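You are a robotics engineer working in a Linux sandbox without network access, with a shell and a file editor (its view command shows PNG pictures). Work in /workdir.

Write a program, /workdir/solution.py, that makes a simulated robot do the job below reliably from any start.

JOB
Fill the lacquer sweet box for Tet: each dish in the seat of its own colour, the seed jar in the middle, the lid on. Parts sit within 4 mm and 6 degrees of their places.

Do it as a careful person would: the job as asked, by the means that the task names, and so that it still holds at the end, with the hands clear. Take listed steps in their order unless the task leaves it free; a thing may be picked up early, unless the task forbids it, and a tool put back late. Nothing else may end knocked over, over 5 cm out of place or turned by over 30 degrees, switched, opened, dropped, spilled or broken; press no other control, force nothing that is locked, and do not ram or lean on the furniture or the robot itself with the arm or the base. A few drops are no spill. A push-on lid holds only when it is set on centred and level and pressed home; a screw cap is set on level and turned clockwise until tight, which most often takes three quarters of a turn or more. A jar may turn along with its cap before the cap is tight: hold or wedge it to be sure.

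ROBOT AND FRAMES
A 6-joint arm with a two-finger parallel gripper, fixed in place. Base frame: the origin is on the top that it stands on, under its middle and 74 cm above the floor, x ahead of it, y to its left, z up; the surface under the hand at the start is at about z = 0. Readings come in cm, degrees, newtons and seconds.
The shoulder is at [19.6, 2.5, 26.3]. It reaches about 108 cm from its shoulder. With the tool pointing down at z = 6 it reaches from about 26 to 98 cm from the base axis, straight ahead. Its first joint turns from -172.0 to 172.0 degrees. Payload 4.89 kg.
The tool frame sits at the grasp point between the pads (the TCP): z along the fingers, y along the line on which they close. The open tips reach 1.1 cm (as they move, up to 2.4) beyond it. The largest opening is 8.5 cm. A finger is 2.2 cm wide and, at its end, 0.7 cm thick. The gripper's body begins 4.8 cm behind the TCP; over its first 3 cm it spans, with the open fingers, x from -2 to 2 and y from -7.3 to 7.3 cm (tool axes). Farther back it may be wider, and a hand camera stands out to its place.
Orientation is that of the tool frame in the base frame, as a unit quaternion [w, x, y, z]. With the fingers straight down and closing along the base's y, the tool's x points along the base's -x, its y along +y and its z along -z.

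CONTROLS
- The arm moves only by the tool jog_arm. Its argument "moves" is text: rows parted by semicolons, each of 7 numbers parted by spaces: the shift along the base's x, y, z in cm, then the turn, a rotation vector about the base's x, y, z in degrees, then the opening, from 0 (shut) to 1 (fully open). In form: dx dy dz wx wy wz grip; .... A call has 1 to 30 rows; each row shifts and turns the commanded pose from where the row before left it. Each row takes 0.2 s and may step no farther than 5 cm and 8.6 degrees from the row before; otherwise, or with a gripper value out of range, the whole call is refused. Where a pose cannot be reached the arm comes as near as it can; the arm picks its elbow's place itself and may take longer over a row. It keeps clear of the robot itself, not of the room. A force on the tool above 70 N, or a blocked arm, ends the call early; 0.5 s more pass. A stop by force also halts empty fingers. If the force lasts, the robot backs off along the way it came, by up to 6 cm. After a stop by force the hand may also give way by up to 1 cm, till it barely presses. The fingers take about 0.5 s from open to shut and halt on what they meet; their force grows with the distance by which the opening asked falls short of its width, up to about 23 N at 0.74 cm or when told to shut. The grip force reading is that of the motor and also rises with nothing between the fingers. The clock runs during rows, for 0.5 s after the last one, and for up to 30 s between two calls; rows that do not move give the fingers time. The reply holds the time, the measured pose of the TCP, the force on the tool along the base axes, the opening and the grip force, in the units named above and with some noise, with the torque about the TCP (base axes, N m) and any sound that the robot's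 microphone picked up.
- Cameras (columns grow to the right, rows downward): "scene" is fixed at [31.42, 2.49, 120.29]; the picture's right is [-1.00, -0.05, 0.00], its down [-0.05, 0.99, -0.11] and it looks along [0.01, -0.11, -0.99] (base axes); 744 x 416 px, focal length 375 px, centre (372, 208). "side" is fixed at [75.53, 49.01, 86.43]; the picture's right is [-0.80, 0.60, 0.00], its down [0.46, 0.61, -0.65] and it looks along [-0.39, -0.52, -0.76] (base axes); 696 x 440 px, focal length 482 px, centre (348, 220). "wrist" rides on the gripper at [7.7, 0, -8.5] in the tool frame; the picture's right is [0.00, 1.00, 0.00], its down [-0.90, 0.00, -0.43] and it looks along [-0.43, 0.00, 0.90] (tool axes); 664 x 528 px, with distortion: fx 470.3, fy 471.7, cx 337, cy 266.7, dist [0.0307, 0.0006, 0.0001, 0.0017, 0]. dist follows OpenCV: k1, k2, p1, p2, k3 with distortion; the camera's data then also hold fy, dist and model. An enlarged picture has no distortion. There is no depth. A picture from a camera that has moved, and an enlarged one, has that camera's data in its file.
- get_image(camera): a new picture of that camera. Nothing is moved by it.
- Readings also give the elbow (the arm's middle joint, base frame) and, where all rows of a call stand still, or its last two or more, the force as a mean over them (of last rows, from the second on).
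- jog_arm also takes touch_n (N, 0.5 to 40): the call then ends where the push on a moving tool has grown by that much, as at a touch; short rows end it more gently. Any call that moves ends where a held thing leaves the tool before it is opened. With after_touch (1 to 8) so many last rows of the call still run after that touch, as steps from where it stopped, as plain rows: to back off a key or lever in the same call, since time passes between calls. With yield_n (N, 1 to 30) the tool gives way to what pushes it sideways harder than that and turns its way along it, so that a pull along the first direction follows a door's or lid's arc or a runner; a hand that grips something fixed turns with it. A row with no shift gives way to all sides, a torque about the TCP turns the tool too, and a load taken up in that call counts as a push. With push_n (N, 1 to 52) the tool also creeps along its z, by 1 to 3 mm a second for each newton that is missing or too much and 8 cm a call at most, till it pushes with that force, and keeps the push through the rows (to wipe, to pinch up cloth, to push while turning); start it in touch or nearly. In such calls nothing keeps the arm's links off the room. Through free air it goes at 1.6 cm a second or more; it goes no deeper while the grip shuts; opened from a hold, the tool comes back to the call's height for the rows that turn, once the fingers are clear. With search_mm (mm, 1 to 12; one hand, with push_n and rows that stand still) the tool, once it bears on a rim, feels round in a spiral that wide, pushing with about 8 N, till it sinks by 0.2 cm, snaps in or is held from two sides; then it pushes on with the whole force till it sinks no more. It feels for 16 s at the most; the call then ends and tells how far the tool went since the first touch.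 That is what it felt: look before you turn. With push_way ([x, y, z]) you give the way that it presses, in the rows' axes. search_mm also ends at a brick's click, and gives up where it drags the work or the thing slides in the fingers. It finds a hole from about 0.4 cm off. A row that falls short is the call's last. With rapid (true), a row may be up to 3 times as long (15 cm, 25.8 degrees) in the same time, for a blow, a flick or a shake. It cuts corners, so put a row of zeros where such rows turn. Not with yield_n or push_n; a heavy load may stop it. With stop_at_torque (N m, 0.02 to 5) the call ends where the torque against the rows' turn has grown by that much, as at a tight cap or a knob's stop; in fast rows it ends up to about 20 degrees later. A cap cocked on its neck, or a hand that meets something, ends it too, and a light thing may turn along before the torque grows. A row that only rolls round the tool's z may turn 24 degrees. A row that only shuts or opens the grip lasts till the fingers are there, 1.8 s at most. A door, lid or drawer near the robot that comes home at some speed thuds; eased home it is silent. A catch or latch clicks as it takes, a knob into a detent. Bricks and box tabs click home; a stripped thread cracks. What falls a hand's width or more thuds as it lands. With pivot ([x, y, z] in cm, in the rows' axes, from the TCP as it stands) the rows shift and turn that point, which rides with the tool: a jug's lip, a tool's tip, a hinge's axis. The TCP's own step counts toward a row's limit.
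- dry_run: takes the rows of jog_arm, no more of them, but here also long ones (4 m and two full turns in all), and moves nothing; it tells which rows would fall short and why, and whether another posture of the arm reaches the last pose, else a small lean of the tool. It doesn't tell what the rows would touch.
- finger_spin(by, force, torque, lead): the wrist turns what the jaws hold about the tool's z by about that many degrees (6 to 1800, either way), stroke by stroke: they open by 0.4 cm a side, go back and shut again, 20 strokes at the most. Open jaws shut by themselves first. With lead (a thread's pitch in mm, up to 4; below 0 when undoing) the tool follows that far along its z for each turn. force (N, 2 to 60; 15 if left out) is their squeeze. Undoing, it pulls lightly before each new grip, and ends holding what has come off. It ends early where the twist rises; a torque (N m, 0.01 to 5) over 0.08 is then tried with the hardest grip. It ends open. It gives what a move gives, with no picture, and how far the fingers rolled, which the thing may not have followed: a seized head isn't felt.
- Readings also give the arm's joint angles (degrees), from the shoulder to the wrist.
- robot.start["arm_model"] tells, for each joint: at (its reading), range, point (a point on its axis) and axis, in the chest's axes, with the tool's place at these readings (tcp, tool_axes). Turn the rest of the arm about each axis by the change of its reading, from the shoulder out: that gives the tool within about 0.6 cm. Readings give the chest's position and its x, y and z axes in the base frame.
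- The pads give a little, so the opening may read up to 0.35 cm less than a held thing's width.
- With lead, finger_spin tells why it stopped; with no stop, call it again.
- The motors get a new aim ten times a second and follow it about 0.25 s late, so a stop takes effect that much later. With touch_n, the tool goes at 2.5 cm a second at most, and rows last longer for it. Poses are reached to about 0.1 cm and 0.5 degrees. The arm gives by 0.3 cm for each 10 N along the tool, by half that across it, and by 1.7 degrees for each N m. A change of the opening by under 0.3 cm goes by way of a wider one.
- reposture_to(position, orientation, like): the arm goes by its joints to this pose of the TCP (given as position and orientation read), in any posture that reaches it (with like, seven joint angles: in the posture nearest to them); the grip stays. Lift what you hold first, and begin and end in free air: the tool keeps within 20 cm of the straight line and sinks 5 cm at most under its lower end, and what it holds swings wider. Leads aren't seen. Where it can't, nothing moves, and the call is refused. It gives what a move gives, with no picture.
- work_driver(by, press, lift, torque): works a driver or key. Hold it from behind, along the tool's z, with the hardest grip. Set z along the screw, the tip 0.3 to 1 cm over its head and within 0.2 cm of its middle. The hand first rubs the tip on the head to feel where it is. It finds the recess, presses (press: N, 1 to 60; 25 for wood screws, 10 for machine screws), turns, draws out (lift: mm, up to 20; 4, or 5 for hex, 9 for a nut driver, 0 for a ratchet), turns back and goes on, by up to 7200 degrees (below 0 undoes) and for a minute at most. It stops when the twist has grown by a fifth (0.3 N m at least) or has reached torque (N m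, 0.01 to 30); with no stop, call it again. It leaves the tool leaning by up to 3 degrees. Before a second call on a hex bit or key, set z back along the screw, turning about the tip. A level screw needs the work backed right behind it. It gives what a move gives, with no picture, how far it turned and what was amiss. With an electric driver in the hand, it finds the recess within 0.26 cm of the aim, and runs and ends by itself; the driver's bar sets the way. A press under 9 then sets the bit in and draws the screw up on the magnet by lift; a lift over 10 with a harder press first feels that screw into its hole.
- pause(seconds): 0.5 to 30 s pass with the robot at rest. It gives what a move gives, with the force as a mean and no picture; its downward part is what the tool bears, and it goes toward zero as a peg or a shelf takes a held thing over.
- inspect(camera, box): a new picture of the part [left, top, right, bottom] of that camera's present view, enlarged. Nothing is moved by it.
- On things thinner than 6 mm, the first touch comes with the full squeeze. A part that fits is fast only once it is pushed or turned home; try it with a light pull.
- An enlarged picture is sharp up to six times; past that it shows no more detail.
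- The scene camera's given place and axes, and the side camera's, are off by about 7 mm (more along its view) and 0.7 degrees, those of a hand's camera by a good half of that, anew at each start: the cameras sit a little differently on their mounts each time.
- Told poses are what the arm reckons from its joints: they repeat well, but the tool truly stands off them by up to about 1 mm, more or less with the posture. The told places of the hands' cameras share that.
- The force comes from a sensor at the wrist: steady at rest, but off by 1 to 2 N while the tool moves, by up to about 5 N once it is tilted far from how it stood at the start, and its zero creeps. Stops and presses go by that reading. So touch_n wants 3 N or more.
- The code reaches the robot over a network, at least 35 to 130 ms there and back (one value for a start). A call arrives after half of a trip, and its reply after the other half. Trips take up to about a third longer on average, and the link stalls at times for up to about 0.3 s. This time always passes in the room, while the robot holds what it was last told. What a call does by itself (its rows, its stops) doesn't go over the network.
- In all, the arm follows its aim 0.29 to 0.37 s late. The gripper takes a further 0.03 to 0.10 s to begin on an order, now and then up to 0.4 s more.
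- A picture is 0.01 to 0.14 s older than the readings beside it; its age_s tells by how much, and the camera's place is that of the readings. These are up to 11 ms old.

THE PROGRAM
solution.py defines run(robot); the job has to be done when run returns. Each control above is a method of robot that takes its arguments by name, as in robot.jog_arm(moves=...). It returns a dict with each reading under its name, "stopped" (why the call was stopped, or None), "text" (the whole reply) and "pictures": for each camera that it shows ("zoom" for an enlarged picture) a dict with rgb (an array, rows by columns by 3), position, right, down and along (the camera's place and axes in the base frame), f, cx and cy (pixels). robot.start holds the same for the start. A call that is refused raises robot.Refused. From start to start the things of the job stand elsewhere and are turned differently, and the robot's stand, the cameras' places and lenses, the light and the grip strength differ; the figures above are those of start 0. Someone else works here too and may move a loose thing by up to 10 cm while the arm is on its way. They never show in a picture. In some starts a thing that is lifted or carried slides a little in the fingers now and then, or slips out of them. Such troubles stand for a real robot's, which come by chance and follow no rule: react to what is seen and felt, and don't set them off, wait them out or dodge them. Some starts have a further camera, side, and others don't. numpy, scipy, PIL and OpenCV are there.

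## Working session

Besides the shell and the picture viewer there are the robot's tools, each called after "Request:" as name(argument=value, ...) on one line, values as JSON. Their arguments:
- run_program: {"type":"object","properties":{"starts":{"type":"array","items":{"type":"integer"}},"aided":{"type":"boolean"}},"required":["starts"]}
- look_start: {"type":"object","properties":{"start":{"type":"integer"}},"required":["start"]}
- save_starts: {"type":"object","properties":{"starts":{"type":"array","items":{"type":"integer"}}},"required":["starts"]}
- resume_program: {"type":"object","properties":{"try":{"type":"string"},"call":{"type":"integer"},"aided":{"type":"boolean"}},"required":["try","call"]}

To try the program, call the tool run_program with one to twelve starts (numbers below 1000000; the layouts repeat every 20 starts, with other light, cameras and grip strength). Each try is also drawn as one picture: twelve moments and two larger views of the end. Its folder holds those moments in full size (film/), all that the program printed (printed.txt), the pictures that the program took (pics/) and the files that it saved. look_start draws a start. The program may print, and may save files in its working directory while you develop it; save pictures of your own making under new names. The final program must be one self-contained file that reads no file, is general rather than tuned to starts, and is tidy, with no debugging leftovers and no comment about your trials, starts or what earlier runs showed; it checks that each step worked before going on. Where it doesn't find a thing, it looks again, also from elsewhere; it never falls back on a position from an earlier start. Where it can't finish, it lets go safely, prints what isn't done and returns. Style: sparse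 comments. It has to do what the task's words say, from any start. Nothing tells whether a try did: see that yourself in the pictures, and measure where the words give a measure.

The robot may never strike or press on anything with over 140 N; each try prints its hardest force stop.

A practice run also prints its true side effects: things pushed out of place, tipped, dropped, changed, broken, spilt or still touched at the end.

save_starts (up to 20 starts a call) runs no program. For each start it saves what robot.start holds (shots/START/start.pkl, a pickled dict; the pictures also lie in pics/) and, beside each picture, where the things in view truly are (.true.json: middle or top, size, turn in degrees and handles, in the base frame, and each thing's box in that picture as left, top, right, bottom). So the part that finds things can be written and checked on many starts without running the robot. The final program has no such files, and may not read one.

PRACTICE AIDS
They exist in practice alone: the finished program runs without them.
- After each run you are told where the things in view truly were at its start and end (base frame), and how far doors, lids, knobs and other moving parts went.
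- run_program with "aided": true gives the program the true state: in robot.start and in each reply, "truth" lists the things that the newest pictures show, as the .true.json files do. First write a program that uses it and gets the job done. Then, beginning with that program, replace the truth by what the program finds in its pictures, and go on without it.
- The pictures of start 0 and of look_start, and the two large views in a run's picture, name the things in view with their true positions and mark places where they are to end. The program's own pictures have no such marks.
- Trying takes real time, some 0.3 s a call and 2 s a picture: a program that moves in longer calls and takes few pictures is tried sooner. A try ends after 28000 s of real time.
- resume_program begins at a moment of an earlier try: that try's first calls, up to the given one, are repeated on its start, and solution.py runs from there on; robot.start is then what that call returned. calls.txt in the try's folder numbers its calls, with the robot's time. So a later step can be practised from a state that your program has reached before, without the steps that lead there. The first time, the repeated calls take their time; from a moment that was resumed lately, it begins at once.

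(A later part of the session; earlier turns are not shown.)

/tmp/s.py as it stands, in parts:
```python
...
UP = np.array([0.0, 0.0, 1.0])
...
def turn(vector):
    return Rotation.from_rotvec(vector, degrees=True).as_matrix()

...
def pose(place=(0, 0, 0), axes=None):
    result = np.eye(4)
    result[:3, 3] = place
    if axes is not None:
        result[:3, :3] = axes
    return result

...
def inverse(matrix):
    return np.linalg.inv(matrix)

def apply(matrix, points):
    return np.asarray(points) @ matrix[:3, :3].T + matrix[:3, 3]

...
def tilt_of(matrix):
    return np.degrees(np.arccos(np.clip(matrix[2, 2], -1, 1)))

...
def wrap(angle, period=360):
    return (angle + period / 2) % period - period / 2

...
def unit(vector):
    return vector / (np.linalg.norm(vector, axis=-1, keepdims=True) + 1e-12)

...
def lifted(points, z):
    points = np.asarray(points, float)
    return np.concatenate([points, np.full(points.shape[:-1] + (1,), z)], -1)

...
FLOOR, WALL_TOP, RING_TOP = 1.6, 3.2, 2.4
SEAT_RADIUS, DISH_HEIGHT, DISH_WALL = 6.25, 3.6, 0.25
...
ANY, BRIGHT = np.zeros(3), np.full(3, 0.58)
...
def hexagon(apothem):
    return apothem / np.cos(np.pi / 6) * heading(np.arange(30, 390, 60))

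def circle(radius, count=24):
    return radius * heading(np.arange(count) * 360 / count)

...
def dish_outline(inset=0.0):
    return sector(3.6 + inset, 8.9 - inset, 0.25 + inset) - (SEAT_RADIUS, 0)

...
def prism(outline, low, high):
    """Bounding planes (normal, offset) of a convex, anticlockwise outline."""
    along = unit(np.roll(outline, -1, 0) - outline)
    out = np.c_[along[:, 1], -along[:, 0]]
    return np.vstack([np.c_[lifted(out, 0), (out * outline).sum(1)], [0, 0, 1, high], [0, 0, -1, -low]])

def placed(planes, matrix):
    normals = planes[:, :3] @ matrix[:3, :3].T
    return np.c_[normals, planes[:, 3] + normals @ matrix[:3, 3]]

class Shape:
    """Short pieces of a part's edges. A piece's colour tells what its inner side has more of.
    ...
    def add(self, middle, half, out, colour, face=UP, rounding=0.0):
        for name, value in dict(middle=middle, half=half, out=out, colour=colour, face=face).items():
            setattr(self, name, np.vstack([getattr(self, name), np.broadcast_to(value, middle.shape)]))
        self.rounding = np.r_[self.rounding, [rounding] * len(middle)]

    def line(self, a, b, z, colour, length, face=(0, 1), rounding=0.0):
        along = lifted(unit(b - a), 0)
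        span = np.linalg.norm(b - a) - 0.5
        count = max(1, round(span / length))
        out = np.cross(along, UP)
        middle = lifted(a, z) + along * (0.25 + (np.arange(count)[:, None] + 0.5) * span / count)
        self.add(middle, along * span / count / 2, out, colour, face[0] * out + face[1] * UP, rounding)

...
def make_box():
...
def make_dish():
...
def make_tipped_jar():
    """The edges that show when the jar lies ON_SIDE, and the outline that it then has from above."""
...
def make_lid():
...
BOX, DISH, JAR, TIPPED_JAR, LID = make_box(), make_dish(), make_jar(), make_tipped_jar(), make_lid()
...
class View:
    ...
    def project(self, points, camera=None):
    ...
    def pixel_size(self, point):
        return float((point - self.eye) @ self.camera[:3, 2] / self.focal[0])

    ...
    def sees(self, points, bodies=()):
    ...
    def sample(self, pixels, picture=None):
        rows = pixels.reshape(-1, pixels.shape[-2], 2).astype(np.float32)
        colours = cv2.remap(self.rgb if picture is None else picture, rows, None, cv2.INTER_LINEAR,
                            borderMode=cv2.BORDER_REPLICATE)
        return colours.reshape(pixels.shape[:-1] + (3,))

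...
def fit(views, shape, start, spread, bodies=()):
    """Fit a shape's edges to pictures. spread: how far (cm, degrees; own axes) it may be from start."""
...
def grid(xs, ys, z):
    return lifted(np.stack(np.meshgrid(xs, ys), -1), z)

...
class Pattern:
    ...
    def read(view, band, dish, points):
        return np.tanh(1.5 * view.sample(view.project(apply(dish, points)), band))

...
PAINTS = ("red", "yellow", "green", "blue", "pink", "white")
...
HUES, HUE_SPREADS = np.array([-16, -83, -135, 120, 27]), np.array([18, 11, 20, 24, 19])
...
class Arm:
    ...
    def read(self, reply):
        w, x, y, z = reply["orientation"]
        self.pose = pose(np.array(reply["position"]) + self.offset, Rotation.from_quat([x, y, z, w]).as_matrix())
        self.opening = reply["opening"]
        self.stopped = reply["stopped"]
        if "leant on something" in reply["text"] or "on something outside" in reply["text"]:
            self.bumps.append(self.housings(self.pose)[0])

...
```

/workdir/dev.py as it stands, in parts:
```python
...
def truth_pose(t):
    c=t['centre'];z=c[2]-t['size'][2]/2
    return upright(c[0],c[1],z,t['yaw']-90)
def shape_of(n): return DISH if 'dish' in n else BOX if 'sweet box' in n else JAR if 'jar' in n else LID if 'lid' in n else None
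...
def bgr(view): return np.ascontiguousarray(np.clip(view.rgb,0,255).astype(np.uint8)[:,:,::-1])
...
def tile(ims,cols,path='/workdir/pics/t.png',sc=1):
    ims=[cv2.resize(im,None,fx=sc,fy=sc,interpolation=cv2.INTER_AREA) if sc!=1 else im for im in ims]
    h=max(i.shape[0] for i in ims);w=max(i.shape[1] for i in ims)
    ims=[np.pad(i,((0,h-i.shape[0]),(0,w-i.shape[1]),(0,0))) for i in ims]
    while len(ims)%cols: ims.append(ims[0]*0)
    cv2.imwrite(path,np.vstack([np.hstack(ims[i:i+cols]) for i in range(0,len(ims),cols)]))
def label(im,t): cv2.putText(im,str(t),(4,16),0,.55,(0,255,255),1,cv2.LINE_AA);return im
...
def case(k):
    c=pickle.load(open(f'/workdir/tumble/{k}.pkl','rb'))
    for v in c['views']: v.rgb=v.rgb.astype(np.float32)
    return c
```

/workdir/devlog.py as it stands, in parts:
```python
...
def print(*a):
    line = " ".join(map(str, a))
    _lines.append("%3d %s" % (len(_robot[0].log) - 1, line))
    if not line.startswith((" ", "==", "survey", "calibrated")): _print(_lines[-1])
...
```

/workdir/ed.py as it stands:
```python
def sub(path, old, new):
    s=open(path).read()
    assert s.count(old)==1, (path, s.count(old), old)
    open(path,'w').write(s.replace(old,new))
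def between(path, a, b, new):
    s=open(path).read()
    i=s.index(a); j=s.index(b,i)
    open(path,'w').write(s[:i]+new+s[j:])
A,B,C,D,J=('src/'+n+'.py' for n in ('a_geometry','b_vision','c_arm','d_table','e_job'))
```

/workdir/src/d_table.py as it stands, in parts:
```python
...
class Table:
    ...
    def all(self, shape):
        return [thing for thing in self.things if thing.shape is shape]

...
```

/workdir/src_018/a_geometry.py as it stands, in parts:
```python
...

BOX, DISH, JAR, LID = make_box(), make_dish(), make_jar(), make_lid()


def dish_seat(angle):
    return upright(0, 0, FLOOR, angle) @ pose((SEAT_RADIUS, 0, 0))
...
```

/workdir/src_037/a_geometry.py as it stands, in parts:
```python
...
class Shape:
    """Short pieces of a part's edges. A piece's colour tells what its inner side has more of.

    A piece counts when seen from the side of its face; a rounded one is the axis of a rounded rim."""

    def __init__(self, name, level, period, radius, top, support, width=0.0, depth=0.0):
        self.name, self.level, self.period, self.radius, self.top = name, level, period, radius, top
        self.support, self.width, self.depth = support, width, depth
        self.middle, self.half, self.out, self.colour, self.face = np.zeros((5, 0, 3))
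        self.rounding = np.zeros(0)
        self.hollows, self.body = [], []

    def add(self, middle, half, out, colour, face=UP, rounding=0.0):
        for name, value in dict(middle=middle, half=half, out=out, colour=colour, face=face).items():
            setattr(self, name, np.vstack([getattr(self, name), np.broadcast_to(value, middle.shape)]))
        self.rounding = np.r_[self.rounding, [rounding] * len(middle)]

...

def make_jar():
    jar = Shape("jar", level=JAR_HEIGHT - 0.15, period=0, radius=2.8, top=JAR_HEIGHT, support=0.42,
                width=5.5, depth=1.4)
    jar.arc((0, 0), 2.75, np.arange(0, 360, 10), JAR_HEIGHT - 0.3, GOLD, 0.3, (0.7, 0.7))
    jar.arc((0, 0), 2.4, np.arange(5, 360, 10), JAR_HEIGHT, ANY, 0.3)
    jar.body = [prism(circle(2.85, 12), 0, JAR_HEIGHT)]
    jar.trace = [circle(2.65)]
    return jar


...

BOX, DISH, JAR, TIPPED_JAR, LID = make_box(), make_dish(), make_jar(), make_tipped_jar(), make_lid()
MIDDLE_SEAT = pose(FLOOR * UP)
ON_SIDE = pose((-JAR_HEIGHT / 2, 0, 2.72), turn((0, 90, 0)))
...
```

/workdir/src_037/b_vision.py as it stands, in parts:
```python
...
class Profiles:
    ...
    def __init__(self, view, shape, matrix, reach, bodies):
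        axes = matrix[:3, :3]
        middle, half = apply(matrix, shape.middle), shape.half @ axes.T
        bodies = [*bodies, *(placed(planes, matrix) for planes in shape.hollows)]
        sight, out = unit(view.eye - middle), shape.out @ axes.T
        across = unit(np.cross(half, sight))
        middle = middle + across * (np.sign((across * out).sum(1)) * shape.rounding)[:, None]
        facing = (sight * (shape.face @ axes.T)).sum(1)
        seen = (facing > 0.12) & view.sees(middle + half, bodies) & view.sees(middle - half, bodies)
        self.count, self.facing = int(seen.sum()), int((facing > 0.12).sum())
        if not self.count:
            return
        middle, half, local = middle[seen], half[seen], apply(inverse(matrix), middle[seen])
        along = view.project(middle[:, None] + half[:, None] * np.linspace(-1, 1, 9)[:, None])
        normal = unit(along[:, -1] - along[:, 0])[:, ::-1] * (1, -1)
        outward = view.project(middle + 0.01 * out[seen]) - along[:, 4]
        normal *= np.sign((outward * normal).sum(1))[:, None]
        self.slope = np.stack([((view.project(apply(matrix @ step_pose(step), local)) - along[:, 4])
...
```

View /workdir/pics/t.png

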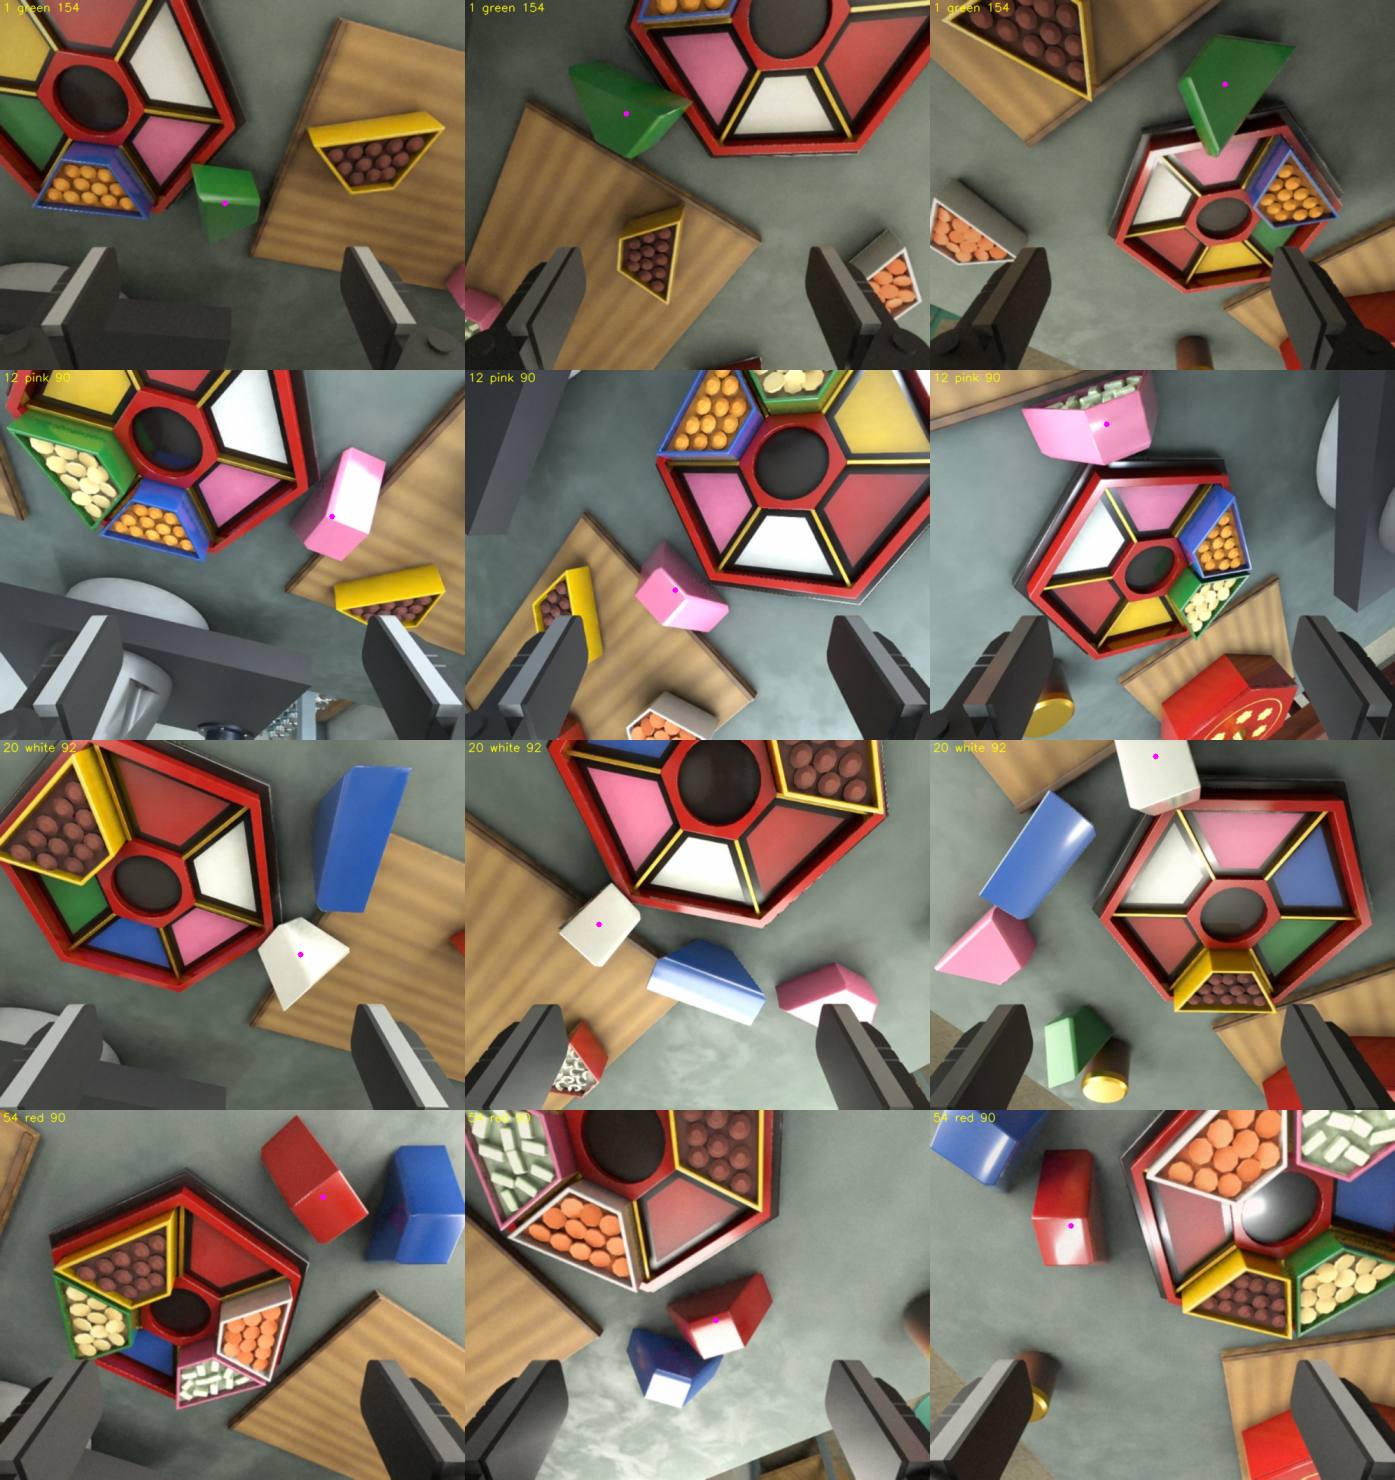

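```bash
cd /workdir && python3 - <<'P'
from ed import *
sub(A,'''    A piece counts when seen from the side of its face; a rounded one is the axis of a rounded rim."""''',
'''    A piece counts when its face shows and its back does not; a rounded one is the axis of a rounded rim."""''')
sub(A,'''        self.middle, self.half, self.out, self.colour, self.face = np.zeros((5, 0, 3))''','''        self.middle, self.half, self.out, self.colour, self.face, self.back = np.zeros((6, 0, 3))''')
sub(A,'''    def add(self, middle, half, out, colour, face=UP, rounding=0.0):
        for name, value in dict(middle=middle, half=half, out=out, colour=colour, face=face).items():''','''    def add(self, middle, half, out, colour, face=UP, rounding=0.0, back=0.0):
        for name, value in dict(middle=middle, half=half, out=out, colour=colour, face=face, back=back).items():''')
sub(A,'''def make_jar():''','''def make_tumbled_dish():
    """The contour of a dish from any side."""
    dish = Shape("dish", level=DISH_HEIGHT, period=360, radius=5.6, top=DISH_HEIGHT, support=0.55)
    rim = DISH_WALL / 2
    planes = prism(dish_outline(rim), rim, DISH_HEIGHT - rim)
    corners = np.vstack([lifted(dish_outline(rim), z) for z in (rim, DISH_HEIGHT - rim)])
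    for pair in itertools.permutations(planes, 2):
        ends = corners[(np.abs(np.c_[corners, -np.ones(8)] @ np.transpose(pair)) < 1e-6).all(1)]
        if len(ends):
            count = round(np.linalg.norm(ends[1] - ends[0]) / 0.8)
            middle = ends[0] + np.outer(np.arange(1, count), ends[1] - ends[0]) / count
            face, back = pair[0][:3], pair[1][:3]
            dish.add(middle, (ends[1] - ends[0]) / count / 2, face + back, ANY, face, rim, back)
    return dish


def make_jar():''')
sub(A,'''BOX, DISH, JAR, TIPPED_JAR, LID = make_box(), make_dish(), make_jar(), make_tipped_jar(), make_lid()
''','''BOX, DISH, JAR, LID = make_box(), make_dish(), make_jar(), make_lid()
TUMBLED_DISH, TIPPED_JAR = make_tumbled_dish(), make_tipped_jar()
DISH_MIDDLE = pose(DISH_HEIGHT / 2 * UP)
''')
sub(B,'''        facing = (sight * (shape.face @ axes.T)).sum(1)
        seen = (facing > 0.12) & view.sees(middle + half, bodies) & view.sees(middle - half, bodies)
        self.count, self.facing = int(seen.sum()), int((facing > 0.12).sum())''','''        facing = ((sight @ axes * shape.face).sum(1) > 0.12) & ((sight @ axes * shape.back).sum(1) < 0.02)
        seen = facing & view.sees(middle + half, bodies) & view.sees(middle - half, bodies)
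        self.count, self.facing = int(seen.sum()), int(facing.sum())''')
P
cat > solid.py <<'P'
def edge_volume(views, points):
    """At each point, a quadratic form that tells how well a direction agrees with the edges seen there."""
    total = np.zeros(points.shape[:-1] + (3, 3), np.float32)
    for view in views:
        size = view.pixel_size(points.mean((0, 1, 2)))
        root = cv2.GaussianBlur(np.sqrt(view.rgb + 8), (0, 0), max(0.06 / size, 0.1))
        gx, gy = (cv2.Sobel(root, cv2.CV_32F, *order) / 8 * 0.15 / size for order in ((1, 0), (0, 1)))
        xx, yy, xy = (cv2.GaussianBlur(m.sum(-1), (0, 0), 0.1 / size) for m in (gx * gx, gy * gy, gx * gy))
        field = cv2.GaussianBlur(np.dstack([yy - xx, -2 * xy, xx]) / (xx + yy + 0.06)[..., None], (0, 0), BLUR / size)
        values = view.sample(view.project(points), field) * view.sees(points)[..., None]
        sight = unit(points - view.eye)
        right = unit(np.cross(view.camera[:3, 1], sight))
        down = np.cross(sight, right)
        total += values[..., :1, None] * (right[..., None] * right[..., None, :] - down[..., None] * down[..., None, :])
        total += 2 * values[..., 1:2, None] * right[..., None] * down[..., None, :]
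    return total.reshape(-1, 9)

BLUR=0.25
def search_solid(views, centre, half, count, cell=np.array([0.4,0.4,0.8]), step=13):
    reach = 15
    n = int(half / cell[0]) + reach
    xs, ys = (c + cell[0] * np.arange(-n, n + 1) for c in centre[:2])
    points = np.array([grid(xs, ys, z) for z in cell[2] * np.arange(19)])
    forms = edge_volume(views, points)
    shape = TUMBLED_DISH
    middle, index = np.unique(shape.middle.round(3), axis=0, return_index=True)
    middle = middle - DISH_HEIGHT / 2 * UP
    along = unit(shape.half[index])
    along *= np.sign(along @ (0.3,1,2))[:,None]
    ways, kinds = np.unique(along.round(3), axis=0, return_inverse=True)
    m = 2 * (n - reach) + 1
    best = np.full((m, m), -1e9, np.float32); arg = np.zeros((m, m, 2), int)
    rots = []
    for tilt in np.arange(0, 91, 15):
        for spin in np.linspace(0, 360, max(1, round(24 * np.sin(np.radians(tilt)))), endpoint=False):
            for yaw in range(0, 360, 12):
                rots.append(turn(yaw * UP) @ turn((tilt, 0, 0)) @ turn(spin * UP))
    L = 7
    for r, axes in enumerate(rots):
        d = ways @ axes.T
        volumes = ((d[:, :, None] * d[:, None]).reshape(-1, 9).astype(np.float32) @ forms.T).reshape(-1, *points.shape[:3])
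        p = middle @ axes.T
        p[:, 2] -= p[:, 2].min()
        cells = np.round(p / cell).astype(int) + (reach, reach, 0)
        score = np.zeros((L, m, m), np.float32)
        for kind, (x, y, z) in zip(kinds, cells):
            score += volumes[kind, z:z + L, y:y + m, x:x + m]
        top = score.max(0)
        better = top > best
        if better.any():
            arg[better, 0] = r
            arg[better, 1] = score[:, better].argmax(0)
            best = np.maximum(best, top)
    found = []
    while len(found) < count:
        row, column = np.unravel_index(best.argmax(), best.shape)
        r, z = arg[row, column]
        low = (middle @ rots[r].T)[:, 2].min()
        found.append((float(best[row, column]), pose((xs[column + reach], ys[row + reach], z * cell[2] - low), rots[r]) @ inverse(DISH_MIDDLE)))
        cv2.circle(best, (int(column), int(row)), 3, -1e9, -1)
    return found
P
cat > t83.py <<'P'
from dev import *
exec(open('solid.py').read())
def known(c):
    b=[]
    for n,t in c['truth'].items():
        s=shape_of(n)
        if s in (DISH,JAR,LID) and t is not c['t'] and n!=c['t']['name'] and t['tilt']<5:
            b+=[placed(p,truth_pose(t)) for p in s.body]
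    return b+[placed(p,c['box']) for p in BOX.hollows]
if __name__=='__main__':
  ims=[]
  for k in map(int,sys.argv[1:]):
    c=case(k);views=c['views'][-3:];t0=time.time()
    tc=np.array(c['t']['centre'])
    cands=search_solid(views,tc[:2]+(2,-3),12,25);t1=time.time()
    others=[np.array(t['centre']) for n,t in c['truth'].items() if 'dish' in n and n!=c['t']['name']]
    cands=[(s,g) for s,g in cands if all(np.linalg.norm((g@DISH_MIDDLE)[:3,3]-o)>3.2 for o in others)]
    fits=[fit(views,TUMBLED_DISH,g,(.5,.5,.5,6,6,6),known(c)) for s,g in cands[:14]]
    o=np.argsort([-f.support for f in fits])
    print(k,c['col'],c['t']['tilt'],'%.0fs %.0fs'%(t1-t0,time.time()-t1),' | '.join('#%d s%.0f sup %.2f seen %.2f err %.1f tilt %.0f'%(j,cands[j][0],fits[j].support,fits[j].seen,np.linalg.norm((fits[j].pose@DISH_MIDDLE)[:3,3]-tc),tilt_of(fits[j].pose)) for j in o[:4]),flush=True)
    for v in views:
        im=bgr(v);m=fits[o[0]].pose;S=TUMBLED_DISH
        for a,b in zip(apply(m,S.middle-S.half*.6),apply(m,S.middle+S.half*.6)): cv2.line(im,*[tuple(np.round(v.project(q)*16).astype(int).tolist()) for q in (a,b)],(255,255,0),1,cv2.LINE_AA,4)
        ims.append(label(im,k))
  tile(ims,3,sc=.7)
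P
python3 t83.py 1 12 20 54
```

```text
1 green 154 5s 1s #10 s57 sup 0.93 seen 0.36 err 13.5 tilt 4 | #5 s68 sup 0.72 seen 0.54 err 12.7 tilt 2 | #1 s96 sup 0.70 seen 0.69 err 7.8 tilt 2 | #0 s107 sup 0.69 seen 0.49 err 12.2 tilt 6
12 pink 90 5s 1s #7 s70 sup 0.98 seen 0.41 err 10.1 tilt 1 | #3 s82 sup 0.76 seen 0.75 err 11.2 tilt 5 | #1 s103 sup 0.71 seen 0.68 err 10.6 tilt 1 | #2 s82 sup 0.69 seen 0.76 err 8.6 tilt 6
20 white 92 5s 1s #9 s58 sup 0.87 seen 0.51 err 9.7 tilt 7 | #0 s107 sup 0.85 seen 0.58 err 9.4 tilt 1 | #12 s55 sup 0.75 seen 0.63 err 9.1 tilt 26 | #2 s76 sup 0.73 seen 0.62 err 8.3 tilt 5
54 red 90 6s 1s #4 s64 sup 0.77 seen 0.56 err 9.5 tilt 6 | #0 s101 sup 0.75 seen 0.56 err 9.5 tilt 8 | #9 s55 sup 0.75 seen 0.50 err 9.4 tilt 3 | #5 s59 sup 0.67 seen 0.45 err 9.0 tilt 16
```

```bash
cd /workdir && python3 - <<'P'
s=open('t83.py').read()
s=s.replace("for j in o[:4]),flush=True)","for j in [*o[:2],np.argmin([np.linalg.norm((f.pose@DISH_MIDDLE)[:3,3]-tc) for f in fits])]),flush=True)")
s=s.replace("m=fits[o[0]].pose","m=min(fits,key=lambda f:np.linalg.norm((f.pose@DISH_MIDDLE)[:3,3]-tc)).pose")
open('t83.py','w').write(s)
P
python3 t83.py 1 12 20 54
```

```text
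1 green 154 5s 1s #10 s57 sup 0.93 seen 0.36 err 13.5 tilt 4 | #5 s68 sup 0.72 seen 0.54 err 12.7 tilt 2 | #7 s63 sup 0.50 seen 0.82 err 7.0 tilt 34
12 pink 90 4s 1s #7 s70 sup 0.98 seen 0.41 err 10.1 tilt 1 | #3 s82 sup 0.76 seen 0.75 err 11.2 tilt 5 | #12 s58 sup 0.56 seen 0.96 err 0.3 tilt 90
20 white 92 6s 1s #9 s58 sup 0.87 seen 0.51 err 9.7 tilt 7 | #0 s107 sup 0.85 seen 0.58 err 9.4 tilt 1 | #11 s55 sup 0.33 seen 0.84 err 6.7 tilt 44
54 red 90 6s 1s #4 s64 sup 0.77 seen 0.56 err 9.5 tilt 6 | #0 s101 sup 0.75 seen 0.56 err 9.5 tilt 8 | #3 s65 sup 0.67 seen 1.00 err 0.1 tilt 90
```

```bash
cd /workdir && cat > solid.py <<'P'
def paint_map(rgb, paint):
    logs = np.log(rgb + 3)
    chroma = logs[..., ::2] - logs[..., 1:2]
    strength = np.clip((np.linalg.norm(chroma, axis=-1) - 0.12) / 0.15, 0, 1)
    if paint == 5:
        return (np.clip((0.45 - np.linalg.norm(chroma, axis=-1)) / 0.2, 0, 1) * np.clip((rgb.mean(-1) - 40) / 60, 0, 1)).astype(np.float32)
    hue = np.degrees(np.arctan2(chroma[..., 1], chroma[..., 0]))
    return np.maximum(strength * np.exp(-(wrap(hue - HUES[paint]) / HUE_SPREADS[paint] / 1.3) ** 2 / 2), 0.6 * (rgb.min(-1) > 225)).astype(np.float32)

def edge_volume(views, points, paint):
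    """At each point, a quadratic form that tells how well a direction agrees with the edges seen there."""
    total = np.zeros(points.shape[:-1] + (3, 3), np.float32)
    painted = 0
    for view in views:
        size = view.pixel_size(points.mean((0, 1, 2)))
        root = cv2.GaussianBlur(np.sqrt(view.rgb + 8), (0, 0), max(0.06 / size, 0.1))
        gx, gy = (cv2.Sobel(root, cv2.CV_32F, *order) / 8 * 0.15 / size for order in ((1, 0), (0, 1)))
        xx, yy, xy = (cv2.GaussianBlur(m.sum(-1), (0, 0), 0.1 / size) for m in (gx * gx, gy * gy, gx * gy))
        m = paint_map(view.rgb, paint)
        near = np.clip(2.5 * cv2.GaussianBlur(m, (0, 0), 0.25 / size), 0, 1)
        field = np.dstack([yy - xx, -2 * xy]) * (near / (xx + yy + 0.06))[..., None]
        field = cv2.GaussianBlur(np.dstack([field, m]), (0, 0), BLUR / size)
        seen = view.sees(points)
        values = view.sample(view.project(points), field) * seen[..., None]
        painted = painted + np.where(seen, values[..., 2], 0.5) / len(views)
        sight = unit(points - view.eye)
        right = unit(np.cross(view.camera[:3, 1], sight))
        down = np.cross(sight, right)
        total += values[..., :1, None] * (right[..., None] * right[..., None, :] - down[..., None] * down[..., None, :])
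        total += 2 * values[..., 1:2, None] * right[..., None] * down[..., None, :]
    return total.reshape(-1, 9), painted.astype(np.float32)

BLUR=0.25; LAM=float(__import__('os').environ.get('LAM',4))
def search_solid(views, centre, half, count, paint, bodies, cell=np.array([0.4,0.4,0.8])):
    reach = 15
    n = int(half / cell[0]) + reach
    xs, ys = (c + cell[0] * np.arange(-n, n + 1) for c in centre[:2])
    points = np.array([grid(xs, ys, z) for z in cell[2] * np.arange(21)])
    forms, painted = edge_volume(views, points, paint)
    painted *= LAM
    for planes in bodies:
        painted[(points @ planes[:, :3].T < planes[:, 3] - 0.2).all(-1)] = -20
    shape = TUMBLED_DISH
    middle, index = np.unique(shape.middle.round(3), axis=0, return_index=True)
    core = np.vstack([lifted(dish_outline(0.7), z) for z in (-1.1, 1.1)] + [[(0,0,0),(1,2,0),(1,-2,0)]])
    middle = middle - DISH_HEIGHT / 2 * UP
    along = unit(shape.half[index])
    along *= np.sign(along @ (0.3,1,2))[:,None]
    ways, kinds = np.unique(along.round(3), axis=0, return_inverse=True)
    m = 2 * (n - reach) + 1
    best = np.full((m, m), -1e9, np.float32); arg = np.zeros((m, m, 2), int)
    rots = []
    for tilt in np.arange(0, 91, 15):
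        for spin in np.linspace(0, 360, max(1, round(24 * np.sin(np.radians(tilt)))), endpoint=False):
            for yaw in range(0, 360, 12):
                rots.append(turn(yaw * UP) @ turn((tilt, 0, 0)) @ turn(spin * UP))
    L = 7
    for r, axes in enumerate(rots):
        d = ways @ axes.T
        volumes = [*((d[:, :, None] * d[:, None]).reshape(-1, 9).astype(np.float32) @ forms.T).reshape(-1, *points.shape[:3]), painted]
        p = np.vstack([middle, core]) @ axes.T
        p[:, 2] -= p[:, 2].min()
        cells = np.round(p / cell).astype(int) + (reach, reach, 0)
        score = np.zeros((L, m, m), np.float32)
        for kind, (x, y, z) in zip([*kinds, *[-1] * len(core)], cells):
            score += volumes[kind][z:z + L, y:y + m, x:x + m]
        top = score.max(0)
        better = top > best
        if better.any():
            arg[better, 0] = r
            arg[better, 1] = score[:, better].argmax(0)
            best = np.maximum(best, top)
    found = []
    while len(found) < count:
        row, column = np.unravel_index(best.argmax(), best.shape)
        r, z = arg[row, column]
        low = (middle @ rots[r].T)[:, 2].min()
        found.append((float(best[row, column]), pose((xs[column + reach], ys[row + reach], z * cell[2] - low), rots[r]) @ inverse(DISH_MIDDLE)))
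        cv2.circle(best, (int(column), int(row)), 2, -1e9, -1)
    return found
P
python3 - <<'P'
s=open('t83.py').read()
s=s.replace("12,25)","12,25,PAINTS.index(c['col']),known(c)+[placed(prism(hexagon(9.7),-1,FLOOR),c['box'])])")
open('t83.py','w').write(s)
P
export OMP_NUM_THREADS=1 OPENBLAS_NUM_THREADS=1
(python3 t83.py 1 2 3 5 7 12 15 16 17 18 20 21 26 27 29 30 > a.txt &  python3 t83.py 32 40 41 42 43 45 46 47 48 49 54 55 57 58 60 61 63 > b.txt; wait); cat a.txt b.txt
```

```text
1 green 154 9s 1s #0 s93 sup 0.61 seen 1.00 err 0.2 tilt 26 | #2 s72 sup 0.58 seen 1.00 err 0.2 tilt 27 | #4 s68 sup 0.51 seen 0.98 err 0.2 tilt 25
2 pink 94 8s 1s #7 s71 sup 0.76 seen 0.59 err 8.9 tilt 1 | #4 s75 sup 0.67 seen 1.00 err 0.2 tilt 86 | #4 s75 sup 0.67 seen 1.00 err 0.2 tilt 86
3 yellow 158 9s 1s #3 s82 sup 0.87 seen 0.62 err 0.5 tilt 23 | #11 s62 sup 0.86 seen 0.62 err 0.5 tilt 24 | #5 s78 sup 0.57 seen 0.62 err 0.3 tilt 33
5 blue 69 9s 1s #3 s52 sup 0.53 seen 1.00 err 0.2 tilt 69 | #0 s68 sup 0.50 seen 1.00 err 0.2 tilt 68 | #3 s52 sup 0.53 seen 1.00 err 0.2 tilt 69
7 pink 180 9s 1s #12 s36 sup 0.77 seen 0.48 err 0.3 tilt 3 | #8 s38 sup 0.59 seen 0.43 err 2.2 tilt 47 | #12 s36 sup 0.77 seen 0.48 err 0.3 tilt 3
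12 pink 90 9s 1s #1 s92 sup 0.68 seen 0.79 err 8.6 tilt 4 | #11 s73 sup 0.67 seen 0.69 err 11.2 tilt 0 | #7 s79 sup 0.58 seen 0.96 err 0.3 tilt 90
15 red 90 9s 1s #5 s75 sup 0.86 seen 0.46 err 10.8 tilt 3 | #3 s87 sup 0.84 seen 0.54 err 11.4 tilt 1 | #13 s62 sup 0.68 seen 0.92 err 0.2 tilt 90
16 blue 90 10s 1s #2 s85 sup 0.72 seen 0.90 err 0.2 tilt 90 | #3 s75 sup 0.70 seen 0.92 err 0.1 tilt 88 | #3 s75 sup 0.70 seen 0.92 err 0.1 tilt 88
17 green 55 9s 1s #5 s68 sup 0.68 seen 1.00 err 0.1 tilt 56 | #0 s86 sup 0.63 seen 1.00 err 0.1 tilt 56 | #5 s68 sup 0.68 seen 1.00 err 0.1 tilt 56
18 pink 180 8s 1s #0 s62 sup 0.59 seen 0.81 err 0.3 tilt 6 | #4 s51 sup 0.58 seen 0.81 err 0.2 tilt 7 | #4 s51 sup 0.58 seen 0.81 err 0.2 tilt 7
20 white 92 8s 1s #6 s66 sup 0.88 seen 0.72 err 0.1 tilt 92 | #2 s75 sup 0.86 seen 0.72 err 0.1 tilt 92 | #6 s66 sup 0.88 seen 0.72 err 0.1 tilt 92
21 red 91 9s 1s #3 s70 sup 0.76 seen 0.95 err 0.1 tilt 90 | #1 s78 sup 0.76 seen 0.95 err 0.1 tilt 90 | #5 s64 sup 0.64 seen 0.95 err 0.1 tilt 90
26 white 90 10s 1s #1 s100 sup 0.84 seen 0.36 err 8.6 tilt 3 | #2 s96 sup 0.68 seen 1.00 err 0.2 tilt 90 | #6 s85 sup 0.67 seen 1.00 err 0.1 tilt 89
27 red 64 10s 1s #5 s64 sup 0.67 seen 0.71 err 6.0 tilt 2 | #0 s73 sup 0.59 seen 0.75 err 5.9 tilt 2 | #4 s64 sup 0.54 seen 0.92 err 0.2 tilt 63
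29 green 41 9s 1s #8 s39 sup 0.86 seen 0.42 err 6.8 tilt 3 | #1 s46 sup 0.74 seen 0.85 err 0.1 tilt 42 | #0 s56 sup 0.74 seen 0.85 err 0.1 tilt 42
30 pink 90 10s 1s #3 s63 sup 0.60 seen 0.89 err 0.1 tilt 90 | #7 s58 sup 0.58 seen 0.90 err 0.1 tilt 89 | #3 s63 sup 0.60 seen 0.89 err 0.1 tilt 90
32 white 96 10s 1s #0 s96 sup 0.73 seen 0.59 err 10.1 tilt 1 | #2 s74 sup 0.72 seen 0.59 err 10.1 tilt 2 | #6 s65 sup 0.72 seen 0.77 err 0.3 tilt 97
40 green 90 8s 1s #3 s87 sup 0.61 seen 1.00 err 0.1 tilt 81 | #1 s96 sup 0.60 seen 1.00 err 0.1 tilt 81 | #1 s96 sup 0.60 seen 1.00 err 0.1 tilt 81
41 pink 180 10s 1s #0 s101 sup 0.68 seen 0.86 err 0.3 tilt 2 | #1 s85 sup 0.68 seen 0.87 err 0.2 tilt 6 | #1 s85 sup 0.68 seen 0.87 err 0.2 tilt 6
42 yellow 180 10s 1s #12 s71 sup 0.82 seen 0.91 err 0.3 tilt 1 | #0 s121 sup 0.81 seen 0.91 err 0.3 tilt 2 | #7 s73 sup 0.77 seen 0.91 err 0.3 tilt 1
43 red 90 9s 1s #0 s101 sup 0.73 seen 0.68 err 13.3 tilt 2 | #6 s76 sup 0.66 seen 1.00 err 0.3 tilt 90 | #12 s65 sup 0.41 seen 1.00 err 0.2 tilt 77
45 blue 90 9s 1s #1 s54 sup 0.64 seen 0.82 err 0.2 tilt 89 | #3 s52 sup 0.63 seen 0.82 err 0.2 tilt 90 | #0 s64 sup 0.62 seen 0.80 err 0.2 tilt 90
46 yellow 180 9s 1s #4 s62 sup 0.66 seen 0.83 err 0.4 tilt 5 | #3 s68 sup 0.65 seen 0.84 err 0.4 tilt 5 | #1 s71 sup 0.56 seen 0.84 err 0.3 tilt 1
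47 pink 90 10s 1s #0 s89 sup 0.70 seen 1.00 err 0.3 tilt 90 | #1 s85 sup 0.69 seen 0.59 err 4.3 tilt 4 | #2 s80 sup 0.66 seen 1.00 err 0.3 tilt 90
48 red 90 9s 1s #4 s73 sup 0.78 seen 1.00 err 0.2 tilt 90 | #0 s103 sup 0.78 seen 1.00 err 0.2 tilt 90 | #5 s72 sup 0.78 seen 1.00 err 0.2 tilt 90
49 blue 90 9s 1s #4 s62 sup 0.69 seen 0.91 err 0.2 tilt 90 | #1 s72 sup 0.66 seen 0.91 err 0.2 tilt 90 | #7 s59 sup 0.66 seen 0.91 err 0.2 tilt 90
54 red 90 8s 1s #6 s83 sup 0.86 seen 0.60 err 9.5 tilt 2 | #7 s83 sup 0.80 seen 0.59 err 9.4 tilt 2 | #3 s95 sup 0.67 seen 1.00 err 0.1 tilt 90
55 green 162 9s 1s #5 s71 sup 0.70 seen 0.92 err 0.4 tilt 18 | #3 s73 sup 0.65 seen 0.94 err 0.4 tilt 18 | #3 s73 sup 0.65 seen 0.94 err 0.4 tilt 18
57 blue 90 10s 1s #2 s62 sup 0.86 seen 0.58 err 10.8 tilt 8 | #3 s56 sup 0.85 seen 0.57 err 10.8 tilt 7 | #4 s52 sup 0.38 seen 1.00 err 0.3 tilt 67
58 white 90 8s 1s #8 s59 sup 0.65 seen 0.87 err 0.3 tilt 90 | #1 s60 sup 0.23 seen 0.81 err 1.4 tilt 44 | #8 s59 sup 0.65 seen 0.87 err 0.3 tilt 90
60 pink 90 9s 1s #1 s72 sup 0.70 seen 0.86 err 0.3 tilt 91 | #2 s67 sup 0.65 seen 0.85 err 0.2 tilt 91 | #4 s63 sup 0.60 seen 0.74 err 0.2 tilt 90
61 yellow 94 9s 1s #3 s72 sup 0.76 seen 0.73 err 0.3 tilt 86 | #9 s65 sup 0.76 seen 0.70 err 9.5 tilt 18 | #3 s72 sup 0.76 seen 0.73 err 0.3 tilt 86
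63 red 90 9s 1s #1 s96 sup 0.77 seen 0.61 err 11.1 tilt 3 | #4 s71 sup 0.69 seen 0.65 err 10.5 tilt 4 | #2 s87 sup 0.62 seen 1.00 err 0.2 tilt 90
```

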